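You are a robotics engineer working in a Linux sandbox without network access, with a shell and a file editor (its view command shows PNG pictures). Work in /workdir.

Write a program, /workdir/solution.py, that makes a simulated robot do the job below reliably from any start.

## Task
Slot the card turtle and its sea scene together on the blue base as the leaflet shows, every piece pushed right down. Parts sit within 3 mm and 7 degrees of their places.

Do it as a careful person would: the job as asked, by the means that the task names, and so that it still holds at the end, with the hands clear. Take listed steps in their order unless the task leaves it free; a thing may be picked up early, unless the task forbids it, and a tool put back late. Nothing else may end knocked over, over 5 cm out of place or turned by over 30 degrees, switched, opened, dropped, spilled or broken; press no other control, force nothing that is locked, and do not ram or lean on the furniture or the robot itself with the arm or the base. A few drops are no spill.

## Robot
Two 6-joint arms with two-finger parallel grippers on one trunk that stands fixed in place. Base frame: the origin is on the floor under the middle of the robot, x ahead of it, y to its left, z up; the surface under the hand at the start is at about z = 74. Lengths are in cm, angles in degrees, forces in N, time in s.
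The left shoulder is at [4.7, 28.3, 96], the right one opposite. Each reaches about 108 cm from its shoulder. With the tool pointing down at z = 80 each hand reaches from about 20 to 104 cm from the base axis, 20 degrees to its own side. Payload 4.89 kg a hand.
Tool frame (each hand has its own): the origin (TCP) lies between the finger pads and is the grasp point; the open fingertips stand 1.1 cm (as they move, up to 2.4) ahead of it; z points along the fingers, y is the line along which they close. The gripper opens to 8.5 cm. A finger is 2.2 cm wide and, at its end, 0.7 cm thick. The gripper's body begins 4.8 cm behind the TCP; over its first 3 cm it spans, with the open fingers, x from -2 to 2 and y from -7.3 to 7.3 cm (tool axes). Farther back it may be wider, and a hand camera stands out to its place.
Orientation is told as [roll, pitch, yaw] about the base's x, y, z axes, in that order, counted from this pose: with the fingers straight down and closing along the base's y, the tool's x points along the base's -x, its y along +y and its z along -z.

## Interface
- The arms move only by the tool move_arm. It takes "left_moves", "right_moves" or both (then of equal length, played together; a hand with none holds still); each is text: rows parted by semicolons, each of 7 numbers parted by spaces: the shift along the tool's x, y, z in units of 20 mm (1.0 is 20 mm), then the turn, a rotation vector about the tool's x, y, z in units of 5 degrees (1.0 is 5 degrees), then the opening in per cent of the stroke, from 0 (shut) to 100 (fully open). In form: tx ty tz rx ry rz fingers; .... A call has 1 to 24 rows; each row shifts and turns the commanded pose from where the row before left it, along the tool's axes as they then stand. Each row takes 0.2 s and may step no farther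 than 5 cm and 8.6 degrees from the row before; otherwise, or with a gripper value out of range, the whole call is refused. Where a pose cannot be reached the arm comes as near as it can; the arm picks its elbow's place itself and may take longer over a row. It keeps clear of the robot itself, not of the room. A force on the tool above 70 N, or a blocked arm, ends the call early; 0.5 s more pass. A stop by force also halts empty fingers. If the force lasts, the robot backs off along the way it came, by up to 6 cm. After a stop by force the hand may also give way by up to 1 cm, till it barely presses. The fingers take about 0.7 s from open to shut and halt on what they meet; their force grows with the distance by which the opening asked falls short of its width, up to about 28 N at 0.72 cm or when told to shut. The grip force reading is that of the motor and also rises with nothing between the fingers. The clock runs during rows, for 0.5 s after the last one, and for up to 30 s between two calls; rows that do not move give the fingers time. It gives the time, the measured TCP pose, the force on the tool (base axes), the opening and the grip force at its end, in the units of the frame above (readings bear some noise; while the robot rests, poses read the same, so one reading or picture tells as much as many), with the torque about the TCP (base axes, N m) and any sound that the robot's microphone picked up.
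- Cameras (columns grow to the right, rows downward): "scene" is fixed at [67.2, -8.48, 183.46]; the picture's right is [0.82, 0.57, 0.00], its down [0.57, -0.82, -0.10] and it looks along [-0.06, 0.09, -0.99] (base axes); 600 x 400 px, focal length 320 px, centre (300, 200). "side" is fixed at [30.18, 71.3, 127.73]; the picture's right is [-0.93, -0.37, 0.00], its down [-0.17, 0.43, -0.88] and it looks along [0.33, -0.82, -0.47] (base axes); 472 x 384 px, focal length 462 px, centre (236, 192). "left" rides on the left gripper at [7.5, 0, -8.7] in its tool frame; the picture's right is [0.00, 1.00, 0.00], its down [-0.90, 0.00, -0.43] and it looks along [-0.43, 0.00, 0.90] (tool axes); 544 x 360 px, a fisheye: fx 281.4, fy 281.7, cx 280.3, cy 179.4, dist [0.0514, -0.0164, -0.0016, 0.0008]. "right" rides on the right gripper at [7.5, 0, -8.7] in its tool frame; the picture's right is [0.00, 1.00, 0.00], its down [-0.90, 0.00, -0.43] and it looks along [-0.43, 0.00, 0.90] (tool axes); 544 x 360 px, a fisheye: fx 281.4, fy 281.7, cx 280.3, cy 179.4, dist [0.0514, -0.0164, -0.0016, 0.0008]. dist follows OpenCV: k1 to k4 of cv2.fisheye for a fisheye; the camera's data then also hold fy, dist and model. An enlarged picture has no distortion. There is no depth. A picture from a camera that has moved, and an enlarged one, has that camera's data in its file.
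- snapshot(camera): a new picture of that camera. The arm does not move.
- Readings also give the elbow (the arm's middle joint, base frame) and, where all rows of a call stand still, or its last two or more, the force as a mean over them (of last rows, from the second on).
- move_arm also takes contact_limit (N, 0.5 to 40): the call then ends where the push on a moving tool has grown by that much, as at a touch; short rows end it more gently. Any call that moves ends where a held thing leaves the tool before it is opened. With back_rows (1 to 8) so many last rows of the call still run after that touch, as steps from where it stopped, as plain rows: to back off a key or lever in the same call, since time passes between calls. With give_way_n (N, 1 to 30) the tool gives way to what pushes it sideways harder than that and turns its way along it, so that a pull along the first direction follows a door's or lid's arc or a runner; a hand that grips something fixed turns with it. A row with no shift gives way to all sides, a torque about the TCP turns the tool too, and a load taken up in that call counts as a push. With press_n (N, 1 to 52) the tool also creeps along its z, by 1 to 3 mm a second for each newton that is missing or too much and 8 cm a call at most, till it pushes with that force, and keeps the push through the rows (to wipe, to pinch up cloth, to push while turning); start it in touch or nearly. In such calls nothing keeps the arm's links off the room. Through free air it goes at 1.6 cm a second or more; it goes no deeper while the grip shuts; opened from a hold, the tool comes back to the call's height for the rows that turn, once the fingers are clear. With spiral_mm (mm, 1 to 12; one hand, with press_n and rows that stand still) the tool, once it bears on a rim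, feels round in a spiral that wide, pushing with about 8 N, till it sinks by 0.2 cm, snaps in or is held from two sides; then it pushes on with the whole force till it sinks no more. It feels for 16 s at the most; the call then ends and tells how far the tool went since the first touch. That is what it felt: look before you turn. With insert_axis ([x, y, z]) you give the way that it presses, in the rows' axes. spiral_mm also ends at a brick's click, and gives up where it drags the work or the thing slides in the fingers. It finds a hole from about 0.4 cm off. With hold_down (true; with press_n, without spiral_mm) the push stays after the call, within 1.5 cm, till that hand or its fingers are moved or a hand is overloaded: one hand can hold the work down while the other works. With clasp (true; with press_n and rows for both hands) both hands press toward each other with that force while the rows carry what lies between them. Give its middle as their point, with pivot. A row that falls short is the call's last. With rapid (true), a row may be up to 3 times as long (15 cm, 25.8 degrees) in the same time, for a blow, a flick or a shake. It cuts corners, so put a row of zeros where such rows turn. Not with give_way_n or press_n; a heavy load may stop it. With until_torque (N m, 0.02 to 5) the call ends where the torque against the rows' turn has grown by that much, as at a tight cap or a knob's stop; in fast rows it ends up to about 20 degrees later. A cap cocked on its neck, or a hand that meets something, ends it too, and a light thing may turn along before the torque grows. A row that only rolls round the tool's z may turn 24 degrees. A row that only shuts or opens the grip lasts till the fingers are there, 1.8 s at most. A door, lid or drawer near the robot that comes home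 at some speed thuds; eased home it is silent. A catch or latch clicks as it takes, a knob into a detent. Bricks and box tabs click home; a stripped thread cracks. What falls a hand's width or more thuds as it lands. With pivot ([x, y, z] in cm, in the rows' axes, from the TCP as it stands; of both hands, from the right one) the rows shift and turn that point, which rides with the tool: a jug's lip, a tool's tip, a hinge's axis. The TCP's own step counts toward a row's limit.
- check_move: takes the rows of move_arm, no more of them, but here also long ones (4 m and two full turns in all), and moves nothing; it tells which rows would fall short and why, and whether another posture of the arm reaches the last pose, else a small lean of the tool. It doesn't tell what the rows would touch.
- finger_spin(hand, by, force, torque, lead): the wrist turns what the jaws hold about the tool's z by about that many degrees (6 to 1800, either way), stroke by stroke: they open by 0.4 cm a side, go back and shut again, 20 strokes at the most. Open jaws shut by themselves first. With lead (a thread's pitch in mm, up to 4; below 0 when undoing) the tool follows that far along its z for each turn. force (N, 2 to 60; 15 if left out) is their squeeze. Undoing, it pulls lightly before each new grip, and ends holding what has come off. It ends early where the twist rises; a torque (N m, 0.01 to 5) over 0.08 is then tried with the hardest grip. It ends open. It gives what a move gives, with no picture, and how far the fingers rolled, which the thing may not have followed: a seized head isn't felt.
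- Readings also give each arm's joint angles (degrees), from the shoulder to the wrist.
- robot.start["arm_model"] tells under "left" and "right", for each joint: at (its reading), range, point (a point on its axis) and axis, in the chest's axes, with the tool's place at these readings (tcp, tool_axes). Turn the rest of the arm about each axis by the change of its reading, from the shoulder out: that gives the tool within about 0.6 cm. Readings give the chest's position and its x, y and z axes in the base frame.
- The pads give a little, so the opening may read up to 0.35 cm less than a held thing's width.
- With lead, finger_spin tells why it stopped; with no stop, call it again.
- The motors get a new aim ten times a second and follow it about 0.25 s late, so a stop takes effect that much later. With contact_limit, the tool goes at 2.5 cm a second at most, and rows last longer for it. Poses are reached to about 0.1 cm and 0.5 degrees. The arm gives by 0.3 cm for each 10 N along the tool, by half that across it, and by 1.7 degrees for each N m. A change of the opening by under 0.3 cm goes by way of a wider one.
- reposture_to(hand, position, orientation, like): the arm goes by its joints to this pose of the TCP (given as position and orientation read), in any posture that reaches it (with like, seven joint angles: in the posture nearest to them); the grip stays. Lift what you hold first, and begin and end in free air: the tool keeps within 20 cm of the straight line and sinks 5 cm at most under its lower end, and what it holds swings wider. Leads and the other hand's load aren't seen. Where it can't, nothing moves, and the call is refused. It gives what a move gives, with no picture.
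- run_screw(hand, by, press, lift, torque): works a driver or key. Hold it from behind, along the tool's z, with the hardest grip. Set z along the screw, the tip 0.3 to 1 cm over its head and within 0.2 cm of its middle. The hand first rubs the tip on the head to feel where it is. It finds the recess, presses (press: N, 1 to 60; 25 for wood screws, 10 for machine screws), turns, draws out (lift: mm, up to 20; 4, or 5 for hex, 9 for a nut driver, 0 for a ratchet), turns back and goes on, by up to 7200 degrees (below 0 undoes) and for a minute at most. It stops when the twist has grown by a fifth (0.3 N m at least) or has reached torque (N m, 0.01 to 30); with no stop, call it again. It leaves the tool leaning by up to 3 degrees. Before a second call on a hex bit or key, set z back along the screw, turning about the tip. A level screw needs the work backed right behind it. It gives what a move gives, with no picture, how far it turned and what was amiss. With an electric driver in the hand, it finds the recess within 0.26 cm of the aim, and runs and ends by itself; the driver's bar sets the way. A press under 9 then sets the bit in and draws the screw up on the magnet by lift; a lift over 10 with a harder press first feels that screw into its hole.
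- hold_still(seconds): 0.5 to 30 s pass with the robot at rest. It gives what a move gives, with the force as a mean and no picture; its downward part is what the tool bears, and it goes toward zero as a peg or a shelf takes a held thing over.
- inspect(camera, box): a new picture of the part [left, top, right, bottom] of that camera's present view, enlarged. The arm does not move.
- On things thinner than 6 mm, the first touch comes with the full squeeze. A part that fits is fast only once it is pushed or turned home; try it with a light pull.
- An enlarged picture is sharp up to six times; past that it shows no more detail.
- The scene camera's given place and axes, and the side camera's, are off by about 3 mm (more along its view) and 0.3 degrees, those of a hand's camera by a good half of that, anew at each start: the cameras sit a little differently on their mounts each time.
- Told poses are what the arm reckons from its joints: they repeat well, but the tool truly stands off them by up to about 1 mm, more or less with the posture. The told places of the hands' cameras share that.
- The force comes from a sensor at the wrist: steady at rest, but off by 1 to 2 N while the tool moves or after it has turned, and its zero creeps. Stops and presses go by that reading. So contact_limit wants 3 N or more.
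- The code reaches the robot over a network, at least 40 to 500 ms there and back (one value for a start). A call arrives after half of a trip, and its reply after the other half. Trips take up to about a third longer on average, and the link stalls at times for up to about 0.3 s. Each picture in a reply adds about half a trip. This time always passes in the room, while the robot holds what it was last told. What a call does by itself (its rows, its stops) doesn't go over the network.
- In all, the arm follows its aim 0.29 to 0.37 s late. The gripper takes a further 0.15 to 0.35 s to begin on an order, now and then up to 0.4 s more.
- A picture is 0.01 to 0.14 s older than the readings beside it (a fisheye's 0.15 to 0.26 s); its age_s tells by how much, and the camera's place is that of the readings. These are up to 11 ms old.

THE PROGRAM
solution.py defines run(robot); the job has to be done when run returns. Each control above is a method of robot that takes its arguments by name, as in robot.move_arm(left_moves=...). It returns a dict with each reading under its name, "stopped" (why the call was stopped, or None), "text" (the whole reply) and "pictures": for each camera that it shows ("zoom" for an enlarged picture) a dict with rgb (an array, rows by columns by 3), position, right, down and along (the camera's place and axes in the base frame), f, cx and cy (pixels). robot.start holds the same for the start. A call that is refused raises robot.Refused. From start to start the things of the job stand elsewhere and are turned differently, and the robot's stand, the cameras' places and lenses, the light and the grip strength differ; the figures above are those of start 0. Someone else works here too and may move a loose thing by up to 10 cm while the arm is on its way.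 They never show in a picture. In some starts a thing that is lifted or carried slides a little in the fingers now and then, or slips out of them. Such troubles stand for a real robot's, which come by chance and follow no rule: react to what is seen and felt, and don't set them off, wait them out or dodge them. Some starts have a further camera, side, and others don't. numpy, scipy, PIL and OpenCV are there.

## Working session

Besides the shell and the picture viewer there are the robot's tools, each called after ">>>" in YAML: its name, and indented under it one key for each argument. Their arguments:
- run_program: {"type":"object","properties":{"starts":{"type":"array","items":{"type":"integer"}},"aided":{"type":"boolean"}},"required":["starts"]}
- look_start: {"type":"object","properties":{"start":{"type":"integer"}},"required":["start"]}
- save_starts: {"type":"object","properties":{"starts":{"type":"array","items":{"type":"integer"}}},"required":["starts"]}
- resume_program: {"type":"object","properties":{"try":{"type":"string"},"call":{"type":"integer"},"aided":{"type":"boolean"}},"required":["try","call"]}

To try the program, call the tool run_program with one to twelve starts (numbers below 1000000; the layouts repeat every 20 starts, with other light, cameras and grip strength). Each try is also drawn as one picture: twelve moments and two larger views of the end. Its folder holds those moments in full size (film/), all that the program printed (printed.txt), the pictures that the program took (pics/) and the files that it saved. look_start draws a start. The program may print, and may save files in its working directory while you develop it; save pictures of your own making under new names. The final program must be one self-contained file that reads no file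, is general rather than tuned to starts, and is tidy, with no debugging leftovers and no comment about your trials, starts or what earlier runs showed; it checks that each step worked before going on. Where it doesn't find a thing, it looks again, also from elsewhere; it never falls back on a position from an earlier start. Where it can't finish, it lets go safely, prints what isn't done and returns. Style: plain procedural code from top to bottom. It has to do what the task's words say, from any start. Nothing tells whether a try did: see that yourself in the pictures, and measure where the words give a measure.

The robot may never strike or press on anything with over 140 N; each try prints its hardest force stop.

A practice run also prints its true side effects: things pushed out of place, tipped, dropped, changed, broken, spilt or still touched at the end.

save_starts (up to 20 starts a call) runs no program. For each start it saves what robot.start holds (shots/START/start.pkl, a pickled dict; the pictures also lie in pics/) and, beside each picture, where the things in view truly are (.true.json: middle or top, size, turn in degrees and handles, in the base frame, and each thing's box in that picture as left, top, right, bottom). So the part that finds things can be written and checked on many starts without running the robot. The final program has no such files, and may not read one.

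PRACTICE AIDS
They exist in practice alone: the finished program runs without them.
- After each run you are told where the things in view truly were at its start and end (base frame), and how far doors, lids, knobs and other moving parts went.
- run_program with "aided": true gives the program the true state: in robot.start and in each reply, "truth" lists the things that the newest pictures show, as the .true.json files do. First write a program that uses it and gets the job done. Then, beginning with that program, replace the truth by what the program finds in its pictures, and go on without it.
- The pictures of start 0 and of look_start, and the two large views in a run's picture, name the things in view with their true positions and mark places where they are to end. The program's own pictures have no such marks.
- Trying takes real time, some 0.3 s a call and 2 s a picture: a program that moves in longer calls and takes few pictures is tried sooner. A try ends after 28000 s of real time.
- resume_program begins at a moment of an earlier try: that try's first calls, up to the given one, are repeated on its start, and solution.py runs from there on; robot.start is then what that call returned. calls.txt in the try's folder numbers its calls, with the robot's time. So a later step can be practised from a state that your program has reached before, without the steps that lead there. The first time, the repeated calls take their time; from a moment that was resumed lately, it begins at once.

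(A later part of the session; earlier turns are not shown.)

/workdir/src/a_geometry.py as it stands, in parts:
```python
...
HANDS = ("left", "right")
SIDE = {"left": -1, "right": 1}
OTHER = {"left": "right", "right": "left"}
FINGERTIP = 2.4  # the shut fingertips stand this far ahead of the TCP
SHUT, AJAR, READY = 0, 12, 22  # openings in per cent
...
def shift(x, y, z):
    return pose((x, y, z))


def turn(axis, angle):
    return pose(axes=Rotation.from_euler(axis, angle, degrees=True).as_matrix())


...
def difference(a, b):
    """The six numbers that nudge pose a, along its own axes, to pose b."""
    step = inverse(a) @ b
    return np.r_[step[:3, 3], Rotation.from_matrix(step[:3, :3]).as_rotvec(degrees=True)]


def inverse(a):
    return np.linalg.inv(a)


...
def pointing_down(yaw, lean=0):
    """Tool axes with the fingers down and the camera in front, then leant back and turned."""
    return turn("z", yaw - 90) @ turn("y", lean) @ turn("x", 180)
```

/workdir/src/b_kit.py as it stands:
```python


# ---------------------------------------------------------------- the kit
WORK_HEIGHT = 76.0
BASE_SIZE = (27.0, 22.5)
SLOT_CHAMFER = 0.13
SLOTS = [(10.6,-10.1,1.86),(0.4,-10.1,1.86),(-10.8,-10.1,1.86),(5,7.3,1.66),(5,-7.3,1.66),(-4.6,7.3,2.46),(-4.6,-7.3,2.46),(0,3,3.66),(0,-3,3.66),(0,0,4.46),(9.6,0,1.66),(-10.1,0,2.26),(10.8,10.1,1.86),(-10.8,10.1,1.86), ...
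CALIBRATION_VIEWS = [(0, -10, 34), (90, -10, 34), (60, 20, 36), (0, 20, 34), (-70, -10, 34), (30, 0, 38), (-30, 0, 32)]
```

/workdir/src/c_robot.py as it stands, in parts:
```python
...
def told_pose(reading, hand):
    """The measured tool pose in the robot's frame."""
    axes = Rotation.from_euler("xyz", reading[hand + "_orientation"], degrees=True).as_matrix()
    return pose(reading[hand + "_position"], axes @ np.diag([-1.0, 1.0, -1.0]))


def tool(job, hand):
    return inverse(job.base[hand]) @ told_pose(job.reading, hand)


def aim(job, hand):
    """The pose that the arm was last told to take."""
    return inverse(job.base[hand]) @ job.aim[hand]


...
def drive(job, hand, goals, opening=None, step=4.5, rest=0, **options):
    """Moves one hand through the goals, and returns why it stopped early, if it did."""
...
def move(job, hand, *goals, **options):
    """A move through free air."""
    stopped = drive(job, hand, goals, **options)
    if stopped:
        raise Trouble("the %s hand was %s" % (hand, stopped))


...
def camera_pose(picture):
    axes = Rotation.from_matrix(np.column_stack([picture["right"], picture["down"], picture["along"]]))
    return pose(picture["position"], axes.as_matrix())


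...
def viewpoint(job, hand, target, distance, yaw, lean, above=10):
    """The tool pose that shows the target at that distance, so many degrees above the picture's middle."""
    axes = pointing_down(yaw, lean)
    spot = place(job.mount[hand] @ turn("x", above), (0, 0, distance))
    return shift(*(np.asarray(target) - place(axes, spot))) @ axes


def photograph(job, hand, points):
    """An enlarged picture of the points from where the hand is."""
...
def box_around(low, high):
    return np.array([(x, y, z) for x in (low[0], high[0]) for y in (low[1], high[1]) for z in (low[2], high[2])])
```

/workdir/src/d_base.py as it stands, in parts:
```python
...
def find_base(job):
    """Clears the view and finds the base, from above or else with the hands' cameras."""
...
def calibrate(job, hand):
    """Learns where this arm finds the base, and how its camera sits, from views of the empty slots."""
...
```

```bash
cd /workdir; cat > dev/e4.py <<'E'

import pickle, time
P = [('long', 'left', 11.6, 32.9, 0, 0, 4.6, 0), ('short', 'left', 0, 32.7, -3, 0, 3.9, 0), ('short', 'right', 0, -32.7, 3, 0, 3.9, 0),
     ('large', 'left', 5.8, 32.7, 0, 0, 4.2, 1.5), ('medium', 'left', -5.8, 33.3, 0, 2.7, 3.9, 1.5), ('medium', 'right', -5.8, -32.3, 0, -2.7, 3.9, -1.5),
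     ('small', 'left', -11.6, 32.3, 0, 5.4, 2.7, 1.5), ('small', 'right', -11.6, -31.9, 0, -5.4, 2.7, -1.5),
     ('head', 'left', 5.8, 21.25, 0, 10.1, 4.2, 0.4), ('tail', 'right', -11.6, -23.15, 0, -9.6, 0.9, 0),
     ('lflip', 'left', -5.8, 22.25, -7.3, 4.6, 1.7, 0), ('sflip', 'right', -5.8, -21.85, -7.3, -5.0, 1.1, 0),
     ('lflip', 'right', 5.8, -25.35, 7.3, 4.6, 1.7, 0), ('sflip', 'left', -11.6, 23.4, 7.3, -5.0, 1.1, 0),
     ('sign', 'right', 11.6, -32.9, 10.1, 0, 9.0, 0), ('weed', 'left', 11.6, 19.7, 10.1, 10.8, 6.8, 0), ('weed', 'right', 11.6, -22.3, 10.1, -10.8, 6.8, 0),
     ('star', 'left', 0, 20.85, -10.1, 10.8, 1.9, 0), ('coral', 'right', 5.8, -33.3, -10.1, -0.4, 2.0, 0), ('fish', 'right', 0, -20.9, -10.1, -10.6, 1.9, 0)]
def run(robot):
    np.set_printoptions(precision=2, suppress=True, linewidth=170); t0 = time.time()
    st = robot.start; G = globals(); log = []; tag = ['cal']
    job = SimpleNamespace(robot=robot, reading=st, base=dict.fromkeys(HANDS, turn('z', -90)), aim={h: told_pose(st, h) for h in HANDS}, opening=dict.fromkeys(HANDS, 100),
        mount={h: inverse(told_pose(st, h)) @ camera_pose(st['pictures'][h]) for h in HANDS}, mount_error=dict.fromkeys(HANDS, np.eye(4)))
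    ph, dr, ins = photograph, drive, robot.inspect; last = {}
    def ins2(**k): last['r'] = ins(**k); return last['r']
    class Rb:
        def __getattr__(s, n): return ins2 if n == 'inspect' else getattr(robot, n)
    job.robot = Rb()
    def ph2(job, hand, pts):
        v = ph(job, hand, pts); d = dict(tag=tag[0], hand=hand, view=vars(v), tool={h: tool(job, h) for h in HANDS}, base=dict(job.base), err=dict(job.mount_error), truth=last['r'].get('truth'), reading={k: x for k, x in job.reading.items() if k not in ('pictures', 'truth')})
        pickle.dump(d, open('v%03d.pkl' % len(log), 'wb')); log.append(0); return v
    def dr2(job, hand, goals, **k):
        s = dr(job, hand, goals, **k)
        if goals:
            e = difference(goals[-1], tool(job, hand))
            if (s and 'as was asked' not in s) or (not s and (np.abs(e[:3]).max() > 0.3 or np.abs(e[3:]).max() > 1)): print('!!', tag[0], hand, goals[-1][:3, 3], e, s, job.reading['t'])
        return s
    G['photograph'], G['drive'] = ph2, dr2
    find_base(job)
    park = lambda h: move(job, h, shift(30*SIDE[h], -10, 26) @ pointing_down(0))
    for h in HANDS:
        calibrate(job, h); park(h); print(h, job.base[h][:3, 3], difference(shift(*job.base[h][:3, 3]) @ turn('z', -90), job.base[h])[3:], difference(np.eye(4), job.mount_error[h]))
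    for h in HANDS:
        for y in (-10, 0, 9):
            tag[0] = 'survey'; c = np.array([28*SIDE[h], y, 2]); move(job, h, viewpoint(job, h, c, 34, 0, 20), rest=2)
            photograph(job, h, box_around(c-[13, 3, 2], c+[13, 3, 2]))
    for k, (nm, h, rx, ry, px, py, tip, off) in enumerate(P):
        o = OTHER[h]; s = SIDE[h]; arch = abs(off) > 1; w = {'long': 8.5, 'short': 7.5, 'large': 6.5, 'medium': 6.5, 'small': 5, 'sign': 6}.get(nm, 4)
        try:
            c = np.array([-ry, rx, 0]); tag[0] = 'look %d %s' % (k, nm); top = tip+2.5
            move(job, h, viewpoint(job, h, c+[0, 0, top/2], 28, 0, 22, 12), opening=READY, rest=2); photograph(job, h, box_around(c-[w, 1.5, 0], c+[w, 1.5, top]))
            g = shift(-ry-off, rx, tip+FINGERTIP) @ pointing_down(90*s); up = 8.5 if arch else 3.0
            q = shift(-py, -1.5, tip+1+FINGERTIP) @ pointing_down(0) if arch else shift(-py-off, px, tip+FINGERTIP) @ pointing_down(90*s)
            b = np.array([-py, px, 0]); tag[0] = 'obs %d %s' % (k, nm)
            move(job, o, viewpoint(job, o, b+[0, 0, up+tip/2], 34, -s*(75 if arch else 35), 20, -14), opening=100)
            move(job, h, shift(g[0, 3], g[1, 3], 17) @ pointing_down(90*s)); move(job, h, g)
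            e0 = difference(g, tool(job, h)); f0 = np.array(job.reading[h+'_wrist_force'])
            move(job, h, opening=SHUT, rest=3); op = job.reading[h+'_opening']; f1 = np.array(job.reading[h+'_wrist_force'])-f0; gf = job.reading[h+'_grip_force']
            move(job, h, shift(0, 0, 2) @ g, step=1.0)
            Z = 11 if k < 15 else 8
            move(job, h, shift(0, 0, Z) @ g); move(job, h, shift(0, 0, Z) @ q); move(job, h, shift(0, 0, up) @ q, rest=2)
            ax = np.array([0.5, w, 0] if arch else [w, 0.5, 0]); photograph(job, o, box_around(b-ax+[0, 0, up-2], b+ax+[0, 0, up+top]))
            move(job, h, shift(0, 0, up-1.6) @ q) if not arch else None
            e1 = (tool(job, h) @ inverse(q))[:2, 3]; e1 = tool(job, h)[:2, 3]-q[:2, 3]
            s1 = drive(job, h, [shift(0, 0, -0.1) @ q], step=0.4, contact_limit=5); d1 = tool(job, h)[2, 3]-q[2, 3]
            s2 = drive(job, h, [], rest=int(min(24, 6+max(d1, 0)/0.1)), press_n=8, give_way_n=2); d2 = tool(job, h)[:3, 3]-q[:3, 3]; a2 = difference(q, tool(job, h))[3:]
            if d2[2] > 0.3: s2 = drive(job, h, [], rest=24, press_n=8, give_way_n=2)
            d3 = tool(job, h)[2, 3]-q[2, 3]
            print(k, nm, op, gf, 'Fclose', f1, 'mouth', e1, 'touch %.2f' % d1, 'pressed', d2, a2, '%.2f' % d3, s2, job.reading[h+'_opening'], 't', job.reading['t'], round(time.time()-t0))
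            drive(job, h, [shift(0, 0, 0.25) @ aim(job, h)]); move(job, h, opening=AJAR, rest=2)
            move(job, h, shift(0, 0, 18-aim(job, h)[2, 3]) @ aim(job, h)); tag[0] = 'set %d %s' % (k, nm)
            photograph(job, o, box_around(b-ax+[0, 0, -1], b+ax+[0, 0, top+1]))
        except Trouble as e:
            print('TROUBLE', k, nm, e, job.reading[h+'_opening'], tool(job, h)[:3, 3]); print([l for l in job.reading['text'].split('\n') if ':' not in l or not l.startswith(('left', 'right', 'chest', 't:'))])
            c = tool(job, h)[:3, 3]*[1, 1, 0]; tag[0] = 'trouble %d %s' % (k, nm)
            drive(job, h, [shift(0, 0, 22-aim(job, h)[2, 3]) @ aim(job, h)]); drive(job, h, [viewpoint(job, h, c, 34, 0, 0, 10)], rest=2); photograph(job, h, box_around(c-[13, 13, 0], c+[13, 13, 0]))
    tag[0] = 'final'; park('left'); move(job, 'right', viewpoint(job, 'right', (0, 0, 3), 36, 0, 15), rest=2); photograph(job, 'right', box_around((-14, -12, 0), (14, 12, 8))); park('right')
    print('done', job.reading['t'], time.time()-t0)
E
cat src/a_geometry.py src/b_kit.py src/c_robot.py src/d_base.py dev/e4.py > solution.py; python -c "import solution"
```

```text
(no output)
```

>>> run_program:
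  starts: [6,10,19,3,4,5,7,8]
  aided: true

```text
start 6: the program ran to its end; ended at 611 s after 374 calls; force stops 0; side effects: none; picture: runs/011_start6/film.png
truly, at the start (base frame, cm): long shell rib middle [65.6, 29.9, 79.2], turned -90.0 degrees; short shell rib middle [54.0, 29.7, 78.9], turned -90.0 degrees; short shell rib middle [54.0, -35.7, 78.9], turned -90.0 degrees; large shell arch middle [59.8, 29.7, 78.7], turned -90.0 degrees; medium shell arch middle [48.2, 30.3, 78.5], turned -90.0 degrees; medium shell arch middle [48.2, -35.3, 78.5], turned -90.0 degrees; small shell arch middle [42.4, 29.3, 78.0], turned -90.0 degrees; small shell arch middle [42.4, -34.9, 78.0], turned -90.0 degrees; turtle head middle [59.8, 18.7, 78.9], turned -90.0 degrees; turtle tail middle [42.4, -26.3, 77.4], turned -90.0 degrees; large flipper middle [48.2, 19.0, 77.6], turned -90.0 degrees; large flipper middle [59.8, -28.5, 77.6], turned -90.0 degrees; small flipper middle [42.4, 20.3, 77.2], turned -90.0 degrees; small flipper middle [48.2, -25.0, 77.2], turned -90.0 degrees; seaweed frond middle [65.6, 16.7, 80.7], turned -90.0 degrees; seaweed frond middle [65.6, -25.3, 80.7], turned -90.0 degrees
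truly, at the end (base frame, cm): long shell rib middle [54.0, -3.0, 79.2], turned -90.0 degrees; short shell rib middle [51.0, -3.0, 78.9], turned -90.0 degrees; short shell rib middle [57.0, -3.0, 78.9], turned -90.0 degrees; large shell arch middle [59.8, 29.8, 78.7], turned -90.0 degrees; medium shell arch middle [52.4, -0.3, 82.6], turned 0.0 degrees; medium shell arch middle [54.0, -5.7, 79.5], turned -180.0 degrees; small shell arch middle [54.0, 2.4, 79.0], turned 0.0 degrees; small shell arch middle [54.0, -8.3, 79.0], turned -180.0 degrees; turtle head middle [59.8, 18.8, 78.9], turned -90.0 degrees; turtle tail middle [54.0, -12.8, 77.4], turned -90.0 degrees; large flipper middle [46.7, 1.4, 77.6], turned -90.0 degrees; large flipper middle [61.3, 1.4, 77.6], turned -90.0 degrees; small flipper middle [61.3, -8.2, 77.2], turned -90.0 degrees; small flipper middle [48.2, -25.1, 77.2], turned -89.0 degrees; seaweed frond middle [64.1, 7.8, 80.7], turned -90.0 degrees; seaweed frond middle [64.1, -13.8, 80.7], turned -90.0 degrees
 row 2 (left hand): the held thing left the tool; the commanded pose is now the measured one 0.0 [-21.8    5.85  10.3 ]
['stopped in row 2 (left hand): the held thing left the tool; the commanded pose is now the measured one']
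9 tail 0.28 28.0 Fclose [ 2.  -0.5  0.5] mouth [0.01 0.02] touch -0.03 pressed [-0.01  0.02 -0.03] [-0.11  0.21  0.  ] -0.03 None 0.28 t 346.6 664
10 lflip 0.28 27.0 Fclose [2.5 0.3 0. ] mouth [0.04 0.04] touch 0.11 pressed [0.02 0.07 0.11] [ 0.09  0.   -0.02] 0.11 None 0.28 t 372.7 716
!! obs 11 sflip right [21.85 -5.8  14.5 ] [ 0.01 -0.05  9.17 -0.11 -0.19  0.  ] stopped in row 1 (right hand): the held thing left the tool; the commanded pose is now the measured one 390.2
TROUBLE 11 sflip the right hand was stopped in row 1 (right hand): the held thing left the tool; the commanded pose is now the measured one 0.0 [21.86 -5.75  5.33]
['stopped in row 1 (right hand): the held thing left the tool; the commanded pose is now the measured one']
12 lflip 0.28 26.7 Fclose [ 0.5  0.5 -0.6] mouth [-0.01 -0.01] touch 0.67 pressed [-0.01 -0.    0.05] [ 0.09  0.01 -0.1 ] 0.05 None 0.28 t 419.0 781
13 sflip 0.28 27.5 Fclose [ 2.6 -0.7  1.1] mouth [ 0.02 -0.06] touch 0.72 pressed [-0.03  0.04 -0.06] [-0.31 -0.1   0.38] -0.06 None 0.28 t 447.5 821
14 sign 0.28 27.2 Fclose [ 0.3 -0.3 -0.6] mouth [0.   0.01] touch -0.04 pressed [-0.04  0.05 -0.04] [-0.01  0.01  0.1 ] -0.04 None 0.28 t 474.5 857
15 weed 0.28 27.3 Fclose [0.4 0.4 0.7] mouth [0.01 0.  ] touch -0.01 pressed [ 0.01  0.02 -0.02] [-0.01 -0.09  0.18] -0.02 None 0.28 t 499.5 899
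16 weed 0.28 27.8 Fclose [-0.3  0.1 -0.4] mouth [0.   0.02] touch -0.02 pressed [-0.01  0.04 -0.02] [0.09 0.21 0.3 ] -0.02 None 0.28 t 524.8 945
17 star 0.28 27.4 Fclose [2.2 0.  0.3] mouth [0.05 0.  ] touch 0.55 pressed [ 0.02  0.1  -0.05] [ 0.19  0.1  -0.02] -0.05 None 0.28 t 551.5 998
18 coral 0.28 27.5 Fclose [0.3 0.9 0.1] mouth [-0.03  0.02] touch -0.11 pressed [ 0.01 -0.   -0.11] [ 0.19 -0.19 -0.2 ] -0.11 None 0.28 t 579.2 1049
!! obs 19 fish right [ 10.6 -10.1   7.3] [-0.02 -0.   -5.05  0.19 -0.09  0.2 ] stopped in row 1 (right hand): the held thing left the tool; the commanded pose is now the measured one 599.8
TROUBLE 19 fish the right hand was stopped in row 1 (right hand): the held thing left the tool; the commanded pose is now the measured one 0.0 [ 10.58 -10.1   12.35]
['stopped in row 1 (right hand): the held thing left the tool; the commanded pose is now the measured one']
done 611.3 1093.9947834014893

start 10: the program ran to its end; ended at 697 s after 398 calls; force stops 0; side effects: none; picture: runs/011_start10/film.png
truly, at the start (base frame, cm): long shell rib middle [85.6, 34.9, 79.2], turned -90.0 degrees; short shell rib middle [74.0, 34.7, 78.9], turned -90.0 degrees; short shell rib middle [74.0, -30.7, 78.9], turned -90.0 degrees; large shell arch middle [79.8, 34.7, 78.7], turned -90.0 degrees; medium shell arch middle [68.2, 35.3, 78.5], turned -90.0 degrees; medium shell arch middle [68.2, -30.3, 78.5], turned -90.0 degrees; small shell arch middle [62.4, 34.3, 78.0], turned -90.0 degrees; small shell arch middle [62.4, -29.9, 78.0], turned -90.0 degrees; turtle head middle [79.8, 23.7, 78.9], turned -90.0 degrees; turtle tail middle [62.4, -21.3, 77.4], turned -90.0 degrees; large flipper middle [68.2, 24.1, 77.6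], turned -90.0 degrees; large flipper middle [79.8, -23.4, 77.6], turned -90.0 degrees; small flipper middle [62.4, 25.3, 77.2], turned -90.0 degrees; small flipper middle [68.2, -20.0, 77.2], turned -90.0 degrees; seaweed frond middle [85.6, 21.7, 80.7], turned -90.0 degrees; seaweed frond middle [85.6, -20.3, 80.7], turned -90.0 degrees
truly, at the end (base frame, cm): long shell rib middle [74.0, 2.0, 79.2], turned -89.0 degrees; short shell rib middle [71.0, 1.9, 78.9], turned -89.0 degrees; short shell rib middle [77.0, 2.0, 78.9], turned -89.0 degrees; large shell arch middle [74.1, 2.0, 79.7], turned 0.0 degrees; medium shell arch middle [74.0, 4.7, 79.5], turned 1.0 degrees; medium shell arch middle [74.1, -0.7, 79.5], turned -179.0 degrees; small shell arch middle [74.0, 7.4, 79.0], turned 0.0 degrees; small shell arch middle [74.1, -3.5, 79.0], turned -180.0 degrees; turtle head middle [74.0, 12.6, 78.9], turned -89.0 degrees; turtle tail middle [74.0, -7.8, 77.4], turned -90.0 degrees; large flipper middle [66.7, 6.4, 77.6], turned -90.0 degrees; large flipper middle [81.3, 6.4, 77.6], turned -90.0 degrees; small flipper middle [81.3, -3.2, 77.2], turned -90.0 degrees; small flipper middle [66.7, -3.2, 77.2], turned -90.0 degrees; seaweed frond middle [84.6, 14.6, 81.7], turned -89.0 degrees; seaweed frond middle [84.1, -8.8, 80.7], turned -90.0 degrees
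08] -0.04 None 0.32 t 345.0 625
9 tail 0.27 35.3 Fclose [-0.1  0.4  0. ] mouth [-0.03 -0.02] touch -0.05 pressed [-0.06  0.   -0.05] [ 0.17 -0.    0.12] -0.05 None 0.27 t 374.9 685
10 lflip 0.27 34.9 Fclose [-0.1 -0.3 -0.4] mouth [-0.05  0.01] touch -0.03 pressed [-0.01  0.04 -0.07] [-0.11  0.09 -0.02] -0.07 None 0.27 t 403.5 737
11 sflip 0.27 35.5 Fclose [-0.1 -0.1  0.4] mouth [-0.06 -0.  ] touch 0.01 pressed [-0.06  0.01  0.01] [ 0.17 -0.    0.02] 0.01 None 0.27 t 433.3 778
12 lflip 0.27 35.1 Fclose [-0.3  0.1 -0.1] mouth [-0.04  0.03] touch 0.71 pressed [ 0.   -0.   -0.13] [ 0.37 -0.    0.02] -0.13 None 0.27 t 464.3 816
!! obs 12 lflip right [-4.57  7.28 18.  ] [-0.02 -0.05  0.31 -0.15 -0.17  0.  ] None 468.7
13 sflip 0.27 35.1 Fclose [ 2.6  0.2 -0.1] mouth [-0.04 -0.01] touch -0.02 pressed [ 0.01  0.02 -0.04] [-0.21  0.09  0.38] -0.04 None 0.27 t 493.5 852
!! obs 13 sflip left [ 5.01  7.32 18.  ] [ 0.01 -0.01  0.34 -0.05  0.   -0.1 ] None 498.3
!! obs 14 sign right [ 0.  10.1 22.4] [ 3.07 -0.01  0.03  0.07 -0.1  -0.08] None 516.3
!! obs 14 sign right [ 0.  10.1 14.4] [ 2.11 -0.16  0.03 -0.03 -0.   -0.08] None 517.9
!! obs 14 sign right [ 0.  10.1 12.8] [ 1.46 -0.02  0.04 -0.03 -0.   -0.08] None 519.4
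14 sign 0.27 34.7 Fclose [ 0.  -0.6 -0.4] mouth [1.46 0.02] touch 0.91 pressed [1.29 0.03 0.9 ] [ 0.07 -0.   -0.08] 0.90 None 0.27 t 530.4 913
!! obs 14 sign right [ 1.28 10.15 18.  ] [ 0.02  0.03  0.31  0.13 -0.1   0.  ] None 534.9
!! obs 15 weed left [-10.8  10.1  10.6] [ 0.44  0.16 -0.78 -0.51  1.19 -0.32] None 554.0
15 weed 0.27 35.0 Fclose [ 0.4 -0.3 -0.1] mouth [-0.44  0.16] touch 1.89 pressed [-1.12  0.32  0.76] [-0.81  1.49 -0.21] 0.76 None 0.27 t 566.7 1004
!! obs 15 weed left [-11.92  10.43  18.  ] [ 0.1  -0.05  0.36  0.02 -0.05 -0.  ] None 571.5
16 weed 0.27 35.8 Fclose [-0.4  0.2  0.2] mouth [0.03 0.03] touch 0.76 pressed [ 0.02  0.02 -0.1 ] [ 0.17 -0.    0.02] -0.10 None 0.27 t 596.1 1056
!! obs 16 weed right [10.82 10.11 18.  ] [ 0.   -0.03  0.33 -0.   -0.   -0.  ] None 600.5
17 star 0.27 34.7 Fclose [0.1 0.3 0.1] mouth [-0.03 -0.03] touch -0.05 pressed [ 0.02  0.03 -0.11] [-0.01  0.09 -0.12] -0.11 None 0.27 t 624.3 1104
18 coral 0.32 35.5 Fclose [-1.3 -0.2 -0.3] mouth [0.04 0.03] touch -0.02 pressed [-0.01  0.01 -0.02] [ 0.07 -0.2   0.02] -0.02 None 0.27 t 654.4 1152
19 fish 0.27 35.6 Fclose [ 0.2  0.1 -0.2] mouth [-0.    0.01] touch 0.63 pressed [ 0.04 -0.02 -0.03] [0.17 0.1  0.12] -0.03 None 0.27 t 683.9 1204
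done 697.4 1224.1549324989319

start 19: the program crashed; ended at 5 s after 2 calls; force stops 0; side effects: none; picture: runs/011_start19/film.png
truly, at the start (base frame, cm): long shell rib middle [65.6, 39.9, 79.2], turned -90.0 degrees; short shell rib middle [54.0, 39.7, 78.9], turned -90.0 degrees; short shell rib middle [54.0, -25.7, 78.9], turned -90.0 degrees; large shell arch middle [59.8, 39.7, 78.7], turned -90.0 degrees; medium shell arch middle [48.2, 40.3, 78.5], turned -90.0 degrees; medium shell arch middle [48.2, -25.3, 78.5], turned -90.0 degrees; small shell arch middle [42.4, 39.3, 78.0], turned -90.0 degrees; small shell arch middle [42.4, -24.9, 78.0], turned -90.0 degrees; turtle head middle [59.8, 28.7, 78.9], turned -90.0 degrees; turtle tail middle [42.4, -16.3, 77.4], turned -90.0 degrees; large flipper middle [48.2, 29.0, 77.6], turned -90.0 degrees; large flipper middle [59.8, -18.5, 77.6], turned -90.0 degrees; small flipper middle [42.4, 30.3, 77.2], turned -90.0 degrees; small flipper middle [48.2, -15.0, 77.2], turned -90.0 degrees; seaweed frond middle [65.6, 26.7, 80.7], turned -90.0 degrees; seaweed frond middle [65.6, -15.3, 80.7], turned -90.0 degrees
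truly, at the end (base frame, cm): long shell rib middle [65.6, 39.9, 79.2], turned -90.0 degrees; short shell rib middle [54.0, 39.7, 78.9], turned -90.0 degrees; short shell rib middle [54.0, -25.7, 78.9], turned -90.0 degrees; large shell arch middle [59.8, 39.7, 78.7], turned -90.0 degrees; medium shell arch middle [48.2, 40.3, 78.5], turned -90.0 degrees; medium shell arch middle [48.2, -25.3, 78.5], turned -90.0 degrees; small shell arch middle [42.4, 39.3, 78.0], turned -90.0 degrees; small shell arch middle [42.4, -24.9, 78.0], turned -90.0 degrees; turtle head middle [59.8, 28.7, 78.9], turned -90.0 degrees; turtle tail middle [42.4, -16.3, 77.4], turned -90.0 degrees; large flipper middle [48.2, 29.0, 77.6], turned -90.0 degrees; large flipper middle [59.8, -18.5, 77.6], turned -90.0 degrees; small flipper middle [42.4, 30.3, 77.2], turned -90.0 degrees; small flipper middle [48.2, -15.0, 77.2], turned -90.0 degrees; seaweed frond middle [65.6, 26.7, 80.7], turned -90.0 degrees; seaweed frond middle [65.6, -15.3, 80.7], turned -90.0 degrees
!! cal right [ 50.  45. 105.] [-0.8   4.16  0.46 -0.2  -0.2  -0.5 ] stopped in row 12 (right hand): the arm was blocked (forearm on something outside); the commanded pose is now the measured one 5.2
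Traceback (most recent call last):
  File "solution.py", line 313, in run
    find_base(job)
    ~~~~~~~~~^^^^^
  File "solution.py", line 214, in find_base
    move(job, hand, shift(50 * SIDE[hand], 45, 105) @ pointing_down(0), opening=SHUT)
    ~~~~^^^^^^^^^^^^^^^^^^^^^^^^^^^^^^^^^^^^^^^^^^^^^^^^^^^^^^^^^^^^^^^^^^^^^^^^^^^^^
  File "solution.py", line 121, in move
    raise Trouble("the %s hand was %s" % (hand, stopped))
<run_path>.Trouble: the right hand was stopped in row 12 (right hand): the arm was blocked (forearm on something outside); the commanded pose is now the measured one

start 3: the program crashed; ended at 5 s after 2 calls; force stops 0; side effects: none; picture: runs/011_start3/film.png
truly, at the start (base frame, cm): long shell rib middle [80.6, 39.9, 79.2], turned -90.0 degrees; short shell rib middle [69.0, 39.7, 78.9], turned -90.0 degrees; short shell rib middle [69.0, -25.7, 78.9], turned -90.0 degrees; large shell arch middle [74.8, 39.7, 78.7], turned -90.0 degrees; medium shell arch middle [63.2, 40.3, 78.5], turned -90.0 degrees; medium shell arch middle [63.2, -25.3, 78.5], turned -90.0 degrees; small shell arch middle [57.4, 39.3, 78.0], turned -90.0 degrees; small shell arch middle [57.4, -24.9, 78.0], turned -90.0 degrees; turtle head middle [74.8, 28.7, 78.9], turned -90.0 degrees; turtle tail middle [57.4, -16.3, 77.4], turned -90.0 degrees; large flipper middle [63.2, 29.0, 77.6], turned -90.0 degrees; large flipper middle [74.8, -18.5, 77.6], turned -90.0 degrees; small flipper middle [57.4, 30.3, 77.2], turned -90.0 degrees; small flipper middle [63.2, -15.0, 77.2], turned -90.0 degrees; seaweed frond middle [80.6, 26.7, 80.7], turned -90.0 degrees; seaweed frond middle [80.6, -15.3, 80.7], turned -90.0 degrees
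truly, at the end (base frame, cm): long shell rib middle [80.6, 39.9, 79.2], turned -90.0 degrees; short shell rib middle [69.0, 39.7, 78.9], turned -90.0 degrees; short shell rib middle [69.0, -25.7, 78.9], turned -90.0 degrees; large shell arch middle [74.8, 39.7, 78.7], turned -90.0 degrees; medium shell arch middle [63.2, 40.3, 78.5], turned -90.0 degrees; medium shell arch middle [63.2, -25.3, 78.5], turned -90.0 degrees; small shell arch middle [57.4, 39.3, 78.0], turned -90.0 degrees; small shell arch middle [57.4, -24.9, 78.0], turned -90.0 degrees; turtle head middle [74.8, 28.7, 78.9], turned -90.0 degrees; turtle tail middle [57.4, -16.3, 77.4], turned -90.0 degrees; large flipper middle [63.2, 29.0, 77.6], turned -90.0 degrees; large flipper middle [74.8, -18.5, 77.6], turned -90.0 degrees; small flipper middle [57.4, 30.3, 77.2], turned -90.0 degrees; small flipper middle [63.2, -15.0, 77.2], turned -90.0 degrees; seaweed frond middle [80.6, 26.7, 80.7], turned -90.0 degrees; seaweed frond middle [80.6, -15.3, 80.7], turned -90.0 degrees
!! cal right [ 50.  45. 105.] [-0.94  5.38  0.44 -0.6  -0.3  -0.7 ] stopped in row 11 (right hand): the arm was blocked (forearm on something outside); the commanded pose is now the measured one 5.3
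Traceback (most recent call last):
  File "solution.py", line 313, in run
    find_base(job)
    ~~~~~~~~~^^^^^
  File "solution.py", line 214, in find_base
    move(job, hand, shift(50 * SIDE[hand], 45, 105) @ pointing_down(0), opening=SHUT)
    ~~~~^^^^^^^^^^^^^^^^^^^^^^^^^^^^^^^^^^^^^^^^^^^^^^^^^^^^^^^^^^^^^^^^^^^^^^^^^^^^^
  File "solution.py", line 121, in move
    raise Trouble("the %s hand was %s" % (hand, stopped))
<run_path>.Trouble: the right hand was stopped in row 11 (right hand): the arm was blocked (forearm on something outside); the commanded pose is now the measured one

start 4: the program crashed; ended at 6 s after 2 calls; force stops 0; side effects: none; picture: runs/011_start4/film.png
truly, at the start (base frame, cm): long shell rib middle [80.6, 39.9, 79.2], turned -90.0 degrees; short shell rib middle [69.0, 39.7, 78.9], turned -90.0 degrees; short shell rib middle [69.0, -25.7, 78.9], turned -90.0 degrees; large shell arch middle [74.8, 39.7, 78.7], turned -90.0 degrees; medium shell arch middle [63.2, 40.3, 78.5], turned -90.0 degrees; medium shell arch middle [63.2, -25.3, 78.5], turned -90.0 degrees; small shell arch middle [57.4, 39.3, 78.0], turned -90.0 degrees; small shell arch middle [57.4, -24.9, 78.0], turned -90.0 degrees; turtle head middle [74.8, 28.7, 78.9], turned -90.0 degrees; turtle tail middle [57.4, -16.3, 77.4], turned -90.0 degrees; large flipper middle [63.2, 29.0, 77.6], turned -90.0 degrees; large flipper middle [74.8, -18.5, 77.6], turned -90.0 degrees; small flipper middle [57.4, 30.3, 77.2], turned -90.0 degrees; small flipper middle [63.2, -15.0, 77.2], turned -90.0 degrees; seaweed frond middle [80.6, 26.7, 80.7], turned -90.0 degrees; seaweed frond middle [80.6, -15.3, 80.7], turned -90.0 degrees
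truly, at the end (base frame, cm): long shell rib middle [80.6, 39.9, 79.2], turned -90.0 degrees; short shell rib middle [69.0, 39.7, 78.9], turned -90.0 degrees; short shell rib middle [69.0, -25.7, 78.9], turned -90.0 degrees; large shell arch middle [74.8, 39.7, 78.7], turned -90.0 degrees; medium shell arch middle [63.2, 40.3, 78.5], turned -90.0 degrees; medium shell arch middle [63.2, -25.3, 78.5], turned -90.0 degrees; small shell arch middle [57.4, 39.3, 78.0], turned -90.0 degrees; small shell arch middle [57.4, -24.9, 78.0], turned -90.0 degrees; turtle head middle [74.8, 28.7, 78.9], turned -90.0 degrees; turtle tail middle [57.4, -16.3, 77.4], turned -90.0 degrees; large flipper middle [63.2, 29.0, 77.6], turned -90.0 degrees; large flipper middle [74.8, -18.5, 77.6], turned -90.0 degrees; small flipper middle [57.4, 30.3, 77.2], turned -90.0 degrees; small flipper middle [63.2, -15.0, 77.2], turned -90.0 degrees; seaweed frond middle [80.6, 26.7, 80.7], turned -90.0 degrees; seaweed frond middle [80.6, -15.3, 80.7], turned -90.0 degrees
!! cal right [ 50.  45. 105.] [-0.86  5.34  0.01 -0.2  -0.1  -0.6 ] stopped in row 11 (right hand): the arm was blocked (forearm on something outside); the commanded pose is now the measured one 5.9
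Traceback (most recent call last):
  File "solution.py", line 313, in run
    find_base(job)
    ~~~~~~~~~^^^^^
  File "solution.py", line 214, in find_base
    move(job, hand, shift(50 * SIDE[hand], 45, 105) @ pointing_down(0), opening=SHUT)
    ~~~~^^^^^^^^^^^^^^^^^^^^^^^^^^^^^^^^^^^^^^^^^^^^^^^^^^^^^^^^^^^^^^^^^^^^^^^^^^^^^
  File "solution.py", line 121, in move
    raise Trouble("the %s hand was %s" % (hand, stopped))
<run_path>.Trouble: the right hand was stopped in row 11 (right hand): the arm was blocked (forearm on something outside); the commanded pose is now the measured one

start 5: the program ran to its end; ended at 742 s after 393 calls; force stops 0; side effects: none; picture: runs/011_start5/film.png
truly, at the start (base frame, cm): long shell rib middle [80.6, 29.9, 79.2], turned -90.0 degrees; short shell rib middle [69.0, 29.7, 78.9], turned -90.0 degrees; short shell rib middle [69.0, -35.7, 78.9], turned -90.0 degrees; large shell arch middle [74.8, 29.7, 78.7], turned -90.0 degrees; medium shell arch middle [63.2, 30.3, 78.5], turned -90.0 degrees; medium shell arch middle [63.2, -35.3, 78.5], turned -90.0 degrees; small shell arch middle [57.4, 29.3, 78.0], turned -90.0 degrees; small shell arch middle [57.4, -34.9, 78.0], turned -90.0 degrees; turtle head middle [74.8, 18.7, 78.9], turned -90.0 degrees; turtle tail middle [57.4, -26.3, 77.4], turned -90.0 degrees; large flipper middle [63.2, 19.0, 77.6], turned -90.0 degrees; large flipper middle [74.8, -28.5, 77.6], turned -90.0 degrees; small flipper middle [57.4, 20.3, 77.2], turned -90.0 degrees; small flipper middle [63.2, -25.0, 77.2], turned -90.0 degrees; seaweed frond middle [80.6, 16.7, 80.7], turned -90.0 degrees; seaweed frond middle [80.6, -25.3, 80.7], turned -90.0 degrees
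truly, at the end (base frame, cm): long shell rib middle [69.0, -3.0, 79.2], turned -89.0 degrees; short shell rib middle [66.0, -3.0, 78.9], turned -89.0 degrees; short shell rib middle [72.0, -3.0, 78.9], turned -89.0 degrees; large shell arch middle [69.0, -3.0, 79.7], turned 0.0 degrees; medium shell arch middle [69.0, -0.3, 79.5], turned 0.0 degrees; medium shell arch middle [69.1, -5.7, 79.5], turned -179.0 degrees; small shell arch middle [68.9, 2.4, 79.0], turned 1.0 degrees; small shell arch middle [69.1, -8.4, 79.0], turned -180.0 degrees; turtle head middle [69.0, 7.6, 78.9], turned -90.0 degrees; turtle tail middle [69.1, -12.7, 77.4], turned -90.0 degrees; large flipper middle [61.7, 1.4, 77.6], turned -90.0 degrees; large flipper middle [76.3, 1.4, 77.6], turned -90.0 degrees; small flipper middle [76.3, -8.1, 77.2], turned -90.0 degrees; small flipper middle [61.8, -8.2, 77.2], turned -90.0 degrees; seaweed frond middle [79.1, 7.8, 80.7], turned -90.0 degrees; seaweed frond middle [79.1, -13.8, 80.7], turned -90.0 degrees
.06 0.07] [ 0.1   0.12 -0.31] 0.07 None 0.27 t 312.1 561
7 small 0.32 20.3 Fclose [0.5 0.5 0.2] mouth [0.05 0.02] touch 0.30 pressed [0.   0.03 0.11] [ 0.3  -1.48 -0.16] 0.11 None 0.32 t 347.6 624
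8 head 0.27 20.4 Fclose [1.  0.2 0.1] mouth [ 0.01 -0.05] touch 0.48 pressed [-0.01  0.05 -0.13] [ 0.12 -0.   -0.31] -0.13 None 0.27 t 378.5 685
9 tail 0.27 20.5 Fclose [ 0.  -0.3 -0.6] mouth [0.02 0.02] touch 0.90 pressed [-0.03 -0.05 -0.  ] [0.08 0.   0.13] -0.00 None 0.27 t 411.1 750
10 lflip 0.27 20.1 Fclose [ 1.   0.4 -0.1] mouth [0.01 0.03] touch 0.59 pressed [-0.02  0.07 -0.03] [ 0.12  0.1  -0.01] -0.03 None 0.27 t 442.5 791
11 sflip 0.27 20.5 Fclose [-0.7 -1.  -0.4] mouth [0.01 0.02] touch 0.75 pressed [ 0.   -0.04 -0.07] [ 0.18 -0.2  -0.17] -0.07 None 0.27 t 476.0 832
12 lflip 0.27 20.1 Fclose [-2.2 -0.3 -0.1] mouth [ 0.04 -0.03] touch 0.75 pressed [ 0.04 -0.   -0.05] [-0.22  0.2   0.03] -0.05 None 0.27 t 509.2 871
!! obs 12 lflip right [-4.54  7.29 18.  ] [ 0.03  0.03  0.33 -0.02  0.02  0.  ] None 514.5
13 sflip 0.27 20.8 Fclose [2.4 0.4 0.6] mouth [-0.04  0.09] touch -0.04 pressed [-0.04  0.05 -0.04] [-0.18  0.1   0.19] -0.04 None 0.27 t 541.0 918
14 sign 0.27 20.6 Fclose [-0.7 -0.1 -0.1] mouth [0.   0.03] touch 1.65 pressed [-0.03  0.04  1.64] [-0.32 -0.1   0.03] 1.63 None 0.27 t 581.5 999
!! obs 14 sign right [-0.02 10.14 18.  ] [-0.01  0.02  0.36 -0.02  0.02  0.02] None 586.3
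15 weed 0.32 20.6 Fclose [ 0.7 -0.3  0.1] mouth [0.02 0.01] touch -0.07 pressed [ 0.03  0.08 -0.08] [-0.28  0.1  -0.21] -0.08 None 0.27 t 612.0 1050
16 weed 0.27 20.5 Fclose [-0.3  0.5 -0.4] mouth [0.   0.02] touch -0.10 pressed [ 0.01  0.02 -0.11] [-0.02 -0.2  -0.27] -0.11 None 0.27 t 641.5 1100
17 star 0.27 20.5 Fclose [ 0.9  0.  -0.3] mouth [-0.03 -0.03] touch -0.07 pressed [-0.02  0.06 -0.08] [-0.08 -0.   -0.01] -0.08 None 0.27 t 671.7 1155
18 coral 0.27 20.8 Fclose [-0.3  1.  -0.6] mouth [0.02 0.01] touch 0.77 pressed [ 0.03 -0.06 -0.05] [-0.12  0.4   0.33] -0.05 None 0.27 t 705.1 1213
!! obs 19 fish right [ 10.6 -10.1  12.3] [ 10.31 -10.14   0.16  -0.22  -0.1   -0.17] stopped in row 1 (right hand): the held thing left the tool; the commanded pose is now the measured one 727.7
TROUBLE 19 fish the right hand was stopped in row 1 (right hand): the held thing left the tool; the commanded pose is now the measured one 0.0 [20.91  0.04 12.14]
['stopped in row 1 (right hand): the held thing left the tool; the commanded pose is now the measured one']
done 741.5 1262.2850465774536

start 7: the program ran to its end; ended at 622 s after 369 calls; force stops 0; side effects: none; picture: runs/011_start7/film.png
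truly, at the start (base frame, cm): long shell rib middle [75.6, 34.9, 79.2], turned -90.0 degrees; short shell rib middle [64.0, 34.7, 78.9], turned -90.0 degrees; short shell rib middle [64.0, -30.7, 78.9], turned -90.0 degrees; large shell arch middle [69.8, 34.7, 78.7], turned -90.0 degrees; medium shell arch middle [58.2, 35.3, 78.5], turned -90.0 degrees; medium shell arch middle [58.2, -30.3, 78.5], turned -90.0 degrees; small shell arch middle [52.4, 34.3, 78.0], turned -90.0 degrees; small shell arch middle [52.4, -29.9, 78.0], turned -90.0 degrees; turtle head middle [69.8, 23.7, 78.9], turned -90.0 degrees; turtle tail middle [52.4, -21.3, 77.4], turned -90.0 degrees; large flipper middle [58.2, 24.0, 77.6], turned -90.0 degrees; large flipper middle [69.8, -23.5, 77.6], turned -90.0 degrees; small flipper middle [52.4, 25.3, 77.2], turned -90.0 degrees; small flipper middle [58.2, -20.0, 77.2], turned -90.0 degrees; seaweed frond middle [75.6, 21.7, 80.7], turned -90.0 degrees; seaweed frond middle [75.6, -20.3, 80.7], turned -90.0 degrees
truly, at the end (base frame, cm): long shell rib middle [63.9, 2.0, 79.2], turned -91.0 degrees; short shell rib middle [60.9, 2.0, 78.9], turned -90.0 degrees; short shell rib middle [66.9, 2.0, 78.9], turned -90.0 degrees; large shell arch middle [63.9, 2.0, 79.7], turned -1.0 degrees; medium shell arch middle [58.2, 35.3, 78.5], turned -90.0 degrees; medium shell arch middle [63.9, -0.7, 79.5], turned -180.0 degrees; small shell arch middle [62.5, 10.2, 78.8], turned -7.0 degrees; small shell arch middle [52.4, -30.0, 78.0], turned -90.0 degrees; turtle head middle [66.6, 26.0, 76.4], turned -91.0 degrees; turtle tail middle [63.9, -7.8, 77.4], turned -90.0 degrees; large flipper middle [56.6, 6.4, 77.6], turned -90.0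 degrees; large flipper middle [71.2, 6.4, 77.6], turned -90.0 degrees; small flipper middle [71.2, -3.1, 77.2], turned -90.0 degrees; small flipper middle [56.6, -3.2, 77.2], turned -90.0 degrees; seaweed frond middle [74.0, 12.8, 80.7], turned -90.0 degrees; seaweed frond middle [74.0, -8.9, 80.7], turned -90.0 degrees
and): the held thing left the tool; the commanded pose is now the measured one']
!! obs 8 head left [-10.5   0.   17.6] [11.09  5.82  0.01 -0.02 -0.13 -0.09] stopped in row 1 (left hand): the held thing left the tool; the commanded pose is now the measured one 298.4
TROUBLE 8 head the left hand was stopped in row 1 (left hand): the held thing left the tool; the commanded pose is now the measured one 0.0 [-21.59   5.82  17.59]
['stopped in row 1 (left hand): the held thing left the tool; the commanded pose is now the measured one']
9 tail 0.27 24.9 Fclose [2.1 0.3 0. ] mouth [-0.05  0.06] touch -0.02 pressed [-0.06  0.05 -0.02] [ 0.18 -0.08  0.31] -0.02 None 0.27 t 326.6 559
10 lflip 0.32 23.9 Fclose [-0.3  0.2  0.7] mouth [0.01 0.04] touch 0.79 pressed [-0.01  0.02 -0.07] [-0.02 -0.03  0.01] -0.07 None 0.27 t 355.7 614
11 sflip 0.27 24.5 Fclose [ 1.6 -0.1  0.6] mouth [0.09 0.07] touch 0.51 pressed [-0.02  0.05 -0.07] [ 0.38 -0.08  0.21] -0.07 None 0.27 t 384.7 672
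12 lflip 0.27 24.0 Fclose [ 2.2 -0.4 -0.3] mouth [-0.03  0.06] touch 0.61 pressed [ 0.03  0.04 -0.03] [ 0.18  0.11 -0.09] -0.03 None 0.27 t 415.0 730
13 sflip 0.27 24.4 Fclose [ 1.5  0.4 -0.7] mouth [ 0.02 -0.  ] touch -0.03 pressed [ 0.06 -0.02 -0.03] [-0.02 -0.03 -0.09] -0.03 None 0.27 t 443.7 776
14 sign 0.27 24.4 Fclose [0.9 0.  0. ] mouth [-0.02  0.01] touch 0.48 pressed [ 0.01  0.06 -0.15] [0.18 0.12 0.31] -0.15 None 0.27 t 473.4 813
15 weed 0.27 24.8 Fclose [0.1 0.1 0.6] mouth [ 0.02 -0.02] touch -0.01 pressed [ 0.04  0.06 -0.01] [ 0.08 -0.03  0.11] -0.01 None 0.27 t 500.5 848
16 weed 0.27 24.6 Fclose [ 0.5 -0.4 -0.4] mouth [ 0.   -0.05] touch -0.04 pressed [ 0.03  0.03 -0.05] [0.18 0.01 0.01] -0.05 None 0.27 t 527.5 887
!! obs 17 star left [-10.8 -10.1  12.3] [10.02 10.02  0.04 -0.02 -0.03 -0.09] stopped in row 1 (left hand): the held thing left the tool; the commanded pose is now the measured one 547.8
TROUBLE 17 star the left hand was stopped in row 1 (left hand): the held thing left the tool; the commanded pose is now the measured one 0.0 [-20.82  -0.08  12.26]
['stopped in row 1 (left hand): the held thing left the tool; the commanded pose is now the measured one']
18 coral 0.27 24.6 Fclose [ 0.4 -0.2 -0.2] mouth [0.03 0.01] touch 0.54 pressed [-0.06  0.05 -0.04] [ 0.18 -0.09 -0.09] -0.04 None 0.27 t 579.4 969
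19 fish 0.27 24.3 Fclose [ 2.6  0.7 -0.1] mouth [-0.01  0.05] touch 0.49 pressed [ 0.    0.05 -0.12] [0.28 0.12 0.41] -0.12 None 0.27 t 608.2 1023
done 621.8 1041.9938294887543

start 8: the program ran to its end; ended at 679 s after 392 calls; force stops 0; side effects: none; picture: runs/011_start8/film.png
truly, at the start (base frame, cm): long shell rib middle [80.6, 34.9, 79.2], turned -90.0 degrees; short shell rib middle [69.0, 34.7, 78.9], turned -90.0 degrees; short shell rib middle [69.0, -30.7, 78.9], turned -90.0 degrees; large shell arch middle [74.8, 34.7, 78.7], turned -90.0 degrees; medium shell arch middle [63.2, 35.3, 78.5], turned -90.0 degrees; medium shell arch middle [63.2, -30.3, 78.5], turned -90.0 degrees; small shell arch middle [57.4, 34.3, 78.0], turned -90.0 degrees; small shell arch middle [57.4, -29.9, 78.0], turned -90.0 degrees; turtle head middle [74.8, 23.7, 78.9], turned -90.0 degrees; turtle tail middle [57.4, -21.3, 77.4], turned -90.0 degrees; large flipper middle [63.2, 24.0, 77.6], turned -90.0 degrees; large flipper middle [74.8, -23.5, 77.6], turned -90.0 degrees; small flipper middle [57.4, 25.3, 77.2], turned -90.0 degrees; small flipper middle [63.2, -20.0, 77.2], turned -90.0 degrees; seaweed frond middle [80.6, 21.7, 80.7], turned -90.0 degrees; seaweed frond middle [80.6, -20.3, 80.7], turned -90.0 degrees
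truly, at the end (base frame, cm): long shell rib middle [68.9, 2.0, 79.2], turned -91.0 degrees; short shell rib middle [67.8, 16.4, 79.4], turned -86.0 degrees; short shell rib middle [71.9, 2.0, 78.9], turned -91.0 degrees; large shell arch middle [68.9, 2.0, 79.7], turned 0.0 degrees; medium shell arch middle [69.0, 4.7, 79.5], turned 0.0 degrees; medium shell arch middle [68.9, -0.7, 79.5], turned 180.0 degrees; small shell arch middle [69.0, 7.5, 79.0], turned 0.0 degrees; small shell arch middle [68.8, -3.4, 79.0], turned -180.0 degrees; turtle head middle [69.2, 12.6, 78.9], turned -90.0 degrees; turtle tail middle [68.9, -7.7, 77.4], turned -90.0 degrees; large flipper middle [61.7, 6.4, 77.6], turned -90.0 degrees; large flipper middle [76.2, 6.4, 77.6], turned -90.0 degrees; small flipper middle [76.2, -3.1, 77.2], turned -90.0 degrees; small flipper middle [61.6, -3.1, 77.2], turned -90.0 degrees; seaweed frond middle [79.1, 12.8, 80.7], turned -90.0 degrees; seaweed frond middle [79.0, -8.8, 80.7], turned -90.0 degrees
 [-0.04  0.03  0.  ] [ 0.09 -0.18 -0.03] 0.00 None 0.29 t 365.2 657
10 lflip 0.29 35.6 Fclose [ 0.8 -0.1 -0.4] mouth [-0.02  0.02] touch -0.05 pressed [-0.02 -0.01 -0.06] [-0.11 -0.32  0.01] -0.06 None 0.29 t 393.4 705
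11 sflip 0.29 36.1 Fclose [-0.6 -0.4  0.4] mouth [-0.04 -0.04] touch 0.71 pressed [-0.07  0.03 -0.04] [ 0.19 -0.08 -0.33] -0.04 None 0.29 t 424.5 748
!! obs 11 sflip right [ 4.93 -7.27 18.  ] [ 0.13 -0.02  0.34 -0.3  -0.03  0.  ] None 429.4
12 lflip 0.29 35.3 Fclose [ 3.3 -0.4 -0.1] mouth [-0.01 -0.01] touch 0.48 pressed [ 0.14  0.07 -0.18] [0.09 0.02 0.17] -0.18 None 0.29 t 455.4 782
!! obs 12 lflip right [-4.46  7.38 18.  ] [-0.01  0.02  0.48  0.   -0.   -0.  ] None 460.3
13 sflip 0.29 36.1 Fclose [-0.8 -0.6 -0.5] mouth [-0.02  0.07] touch 0.86 pressed [ 0.01 -0.06 -0.06] [-0.01  0.18 -0.29] -0.06 None 0.29 t 486.0 821
14 sign 0.29 36.2 Fclose [0.2 0.2 0.4] mouth [0.   0.04] touch -0.07 pressed [-0.    0.04 -0.08] [ 0.19 -0.08  0.07] -0.08 None 0.29 t 515.0 859
!! obs 14 sign right [-0.   10.16 18.  ] [-0.01  0.01  0.37 -0.25  0.43 -0.  ] None 519.5
15 weed 0.29 36.3 Fclose [0.1 0.2 0.1] mouth [-0.06  0.02] touch -0.04 pressed [-0.03 -0.01 -0.04] [-0.01  0.18 -0.09] -0.04 None 0.29 t 542.8 906
!! obs 15 weed left [-10.83  10.09  18.  ] [ 0.03 -0.01  0.35 -0.   -0.    0.  ] None 547.3
16 weed 0.29 36.0 Fclose [-0.1 -0.2  0.4] mouth [-0.02  0.03] touch -0.08 pressed [-0.03  0.08 -0.12] [-0.21  0.02 -0.03] -0.12 None 0.29 t 570.4 953
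!! obs 16 weed right [10.76 10.16 18.  ] [ 0.1   0.03  0.33  0.05 -0.    0.  ] None 574.9
!! obs 17 star left [-20.85   0.     4.3 ] [-0.    0.37 -1.28 -0.21 -0.52 -0.09] None 585.1
!! obs 17 star left [-20.85   0.     6.3 ] [-0.04 -0.07  0.73 -0.31 -0.12  0.01] None 588.7
!! obs 17 star left [-20.85   0.    12.3 ] [-0.04 -0.07  0.48 -0.11 -0.02 -0.09] None 590.0
!! obs 17 star left [-10.8 -10.1  12.3] [ 0.06 -0.13  0.34 -0.11  0.38  0.41] None 591.7
17 star 0.32 35.6 Fclose [-2.4 -1.7 -1.1] mouth [-0.04 -0.05] touch 1.14 pressed [-0.04 -0.02  1.14] [ 0.09 -0.22  0.01] 1.14 None 0.29 t 606.0 1021
18 coral 0.29 36.0 Fclose [1.8 0.2 0. ] mouth [-0.04  0.03] touch -0.12 pressed [-0.02  0.05 -0.13] [ 0.19  0.02 -0.23] -0.13 None 0.29 t 635.7 1070
!! obs 18 coral right [  0.39 -10.05  18.  ] [ 0.1   0.    0.33  0.   -0.2   0.  ] None 641.1
19 fish 0.29 35.9 Fclose [ 2.8  0.4 -0.2] mouth [-0.03  0.01] touch -0.15 pressed [-0.03  0.05 -0.16] [ 0.09  0.22 -0.03] -0.16 None 0.29 t 665.0 1117
done 678.5 1134.0700879096985
```

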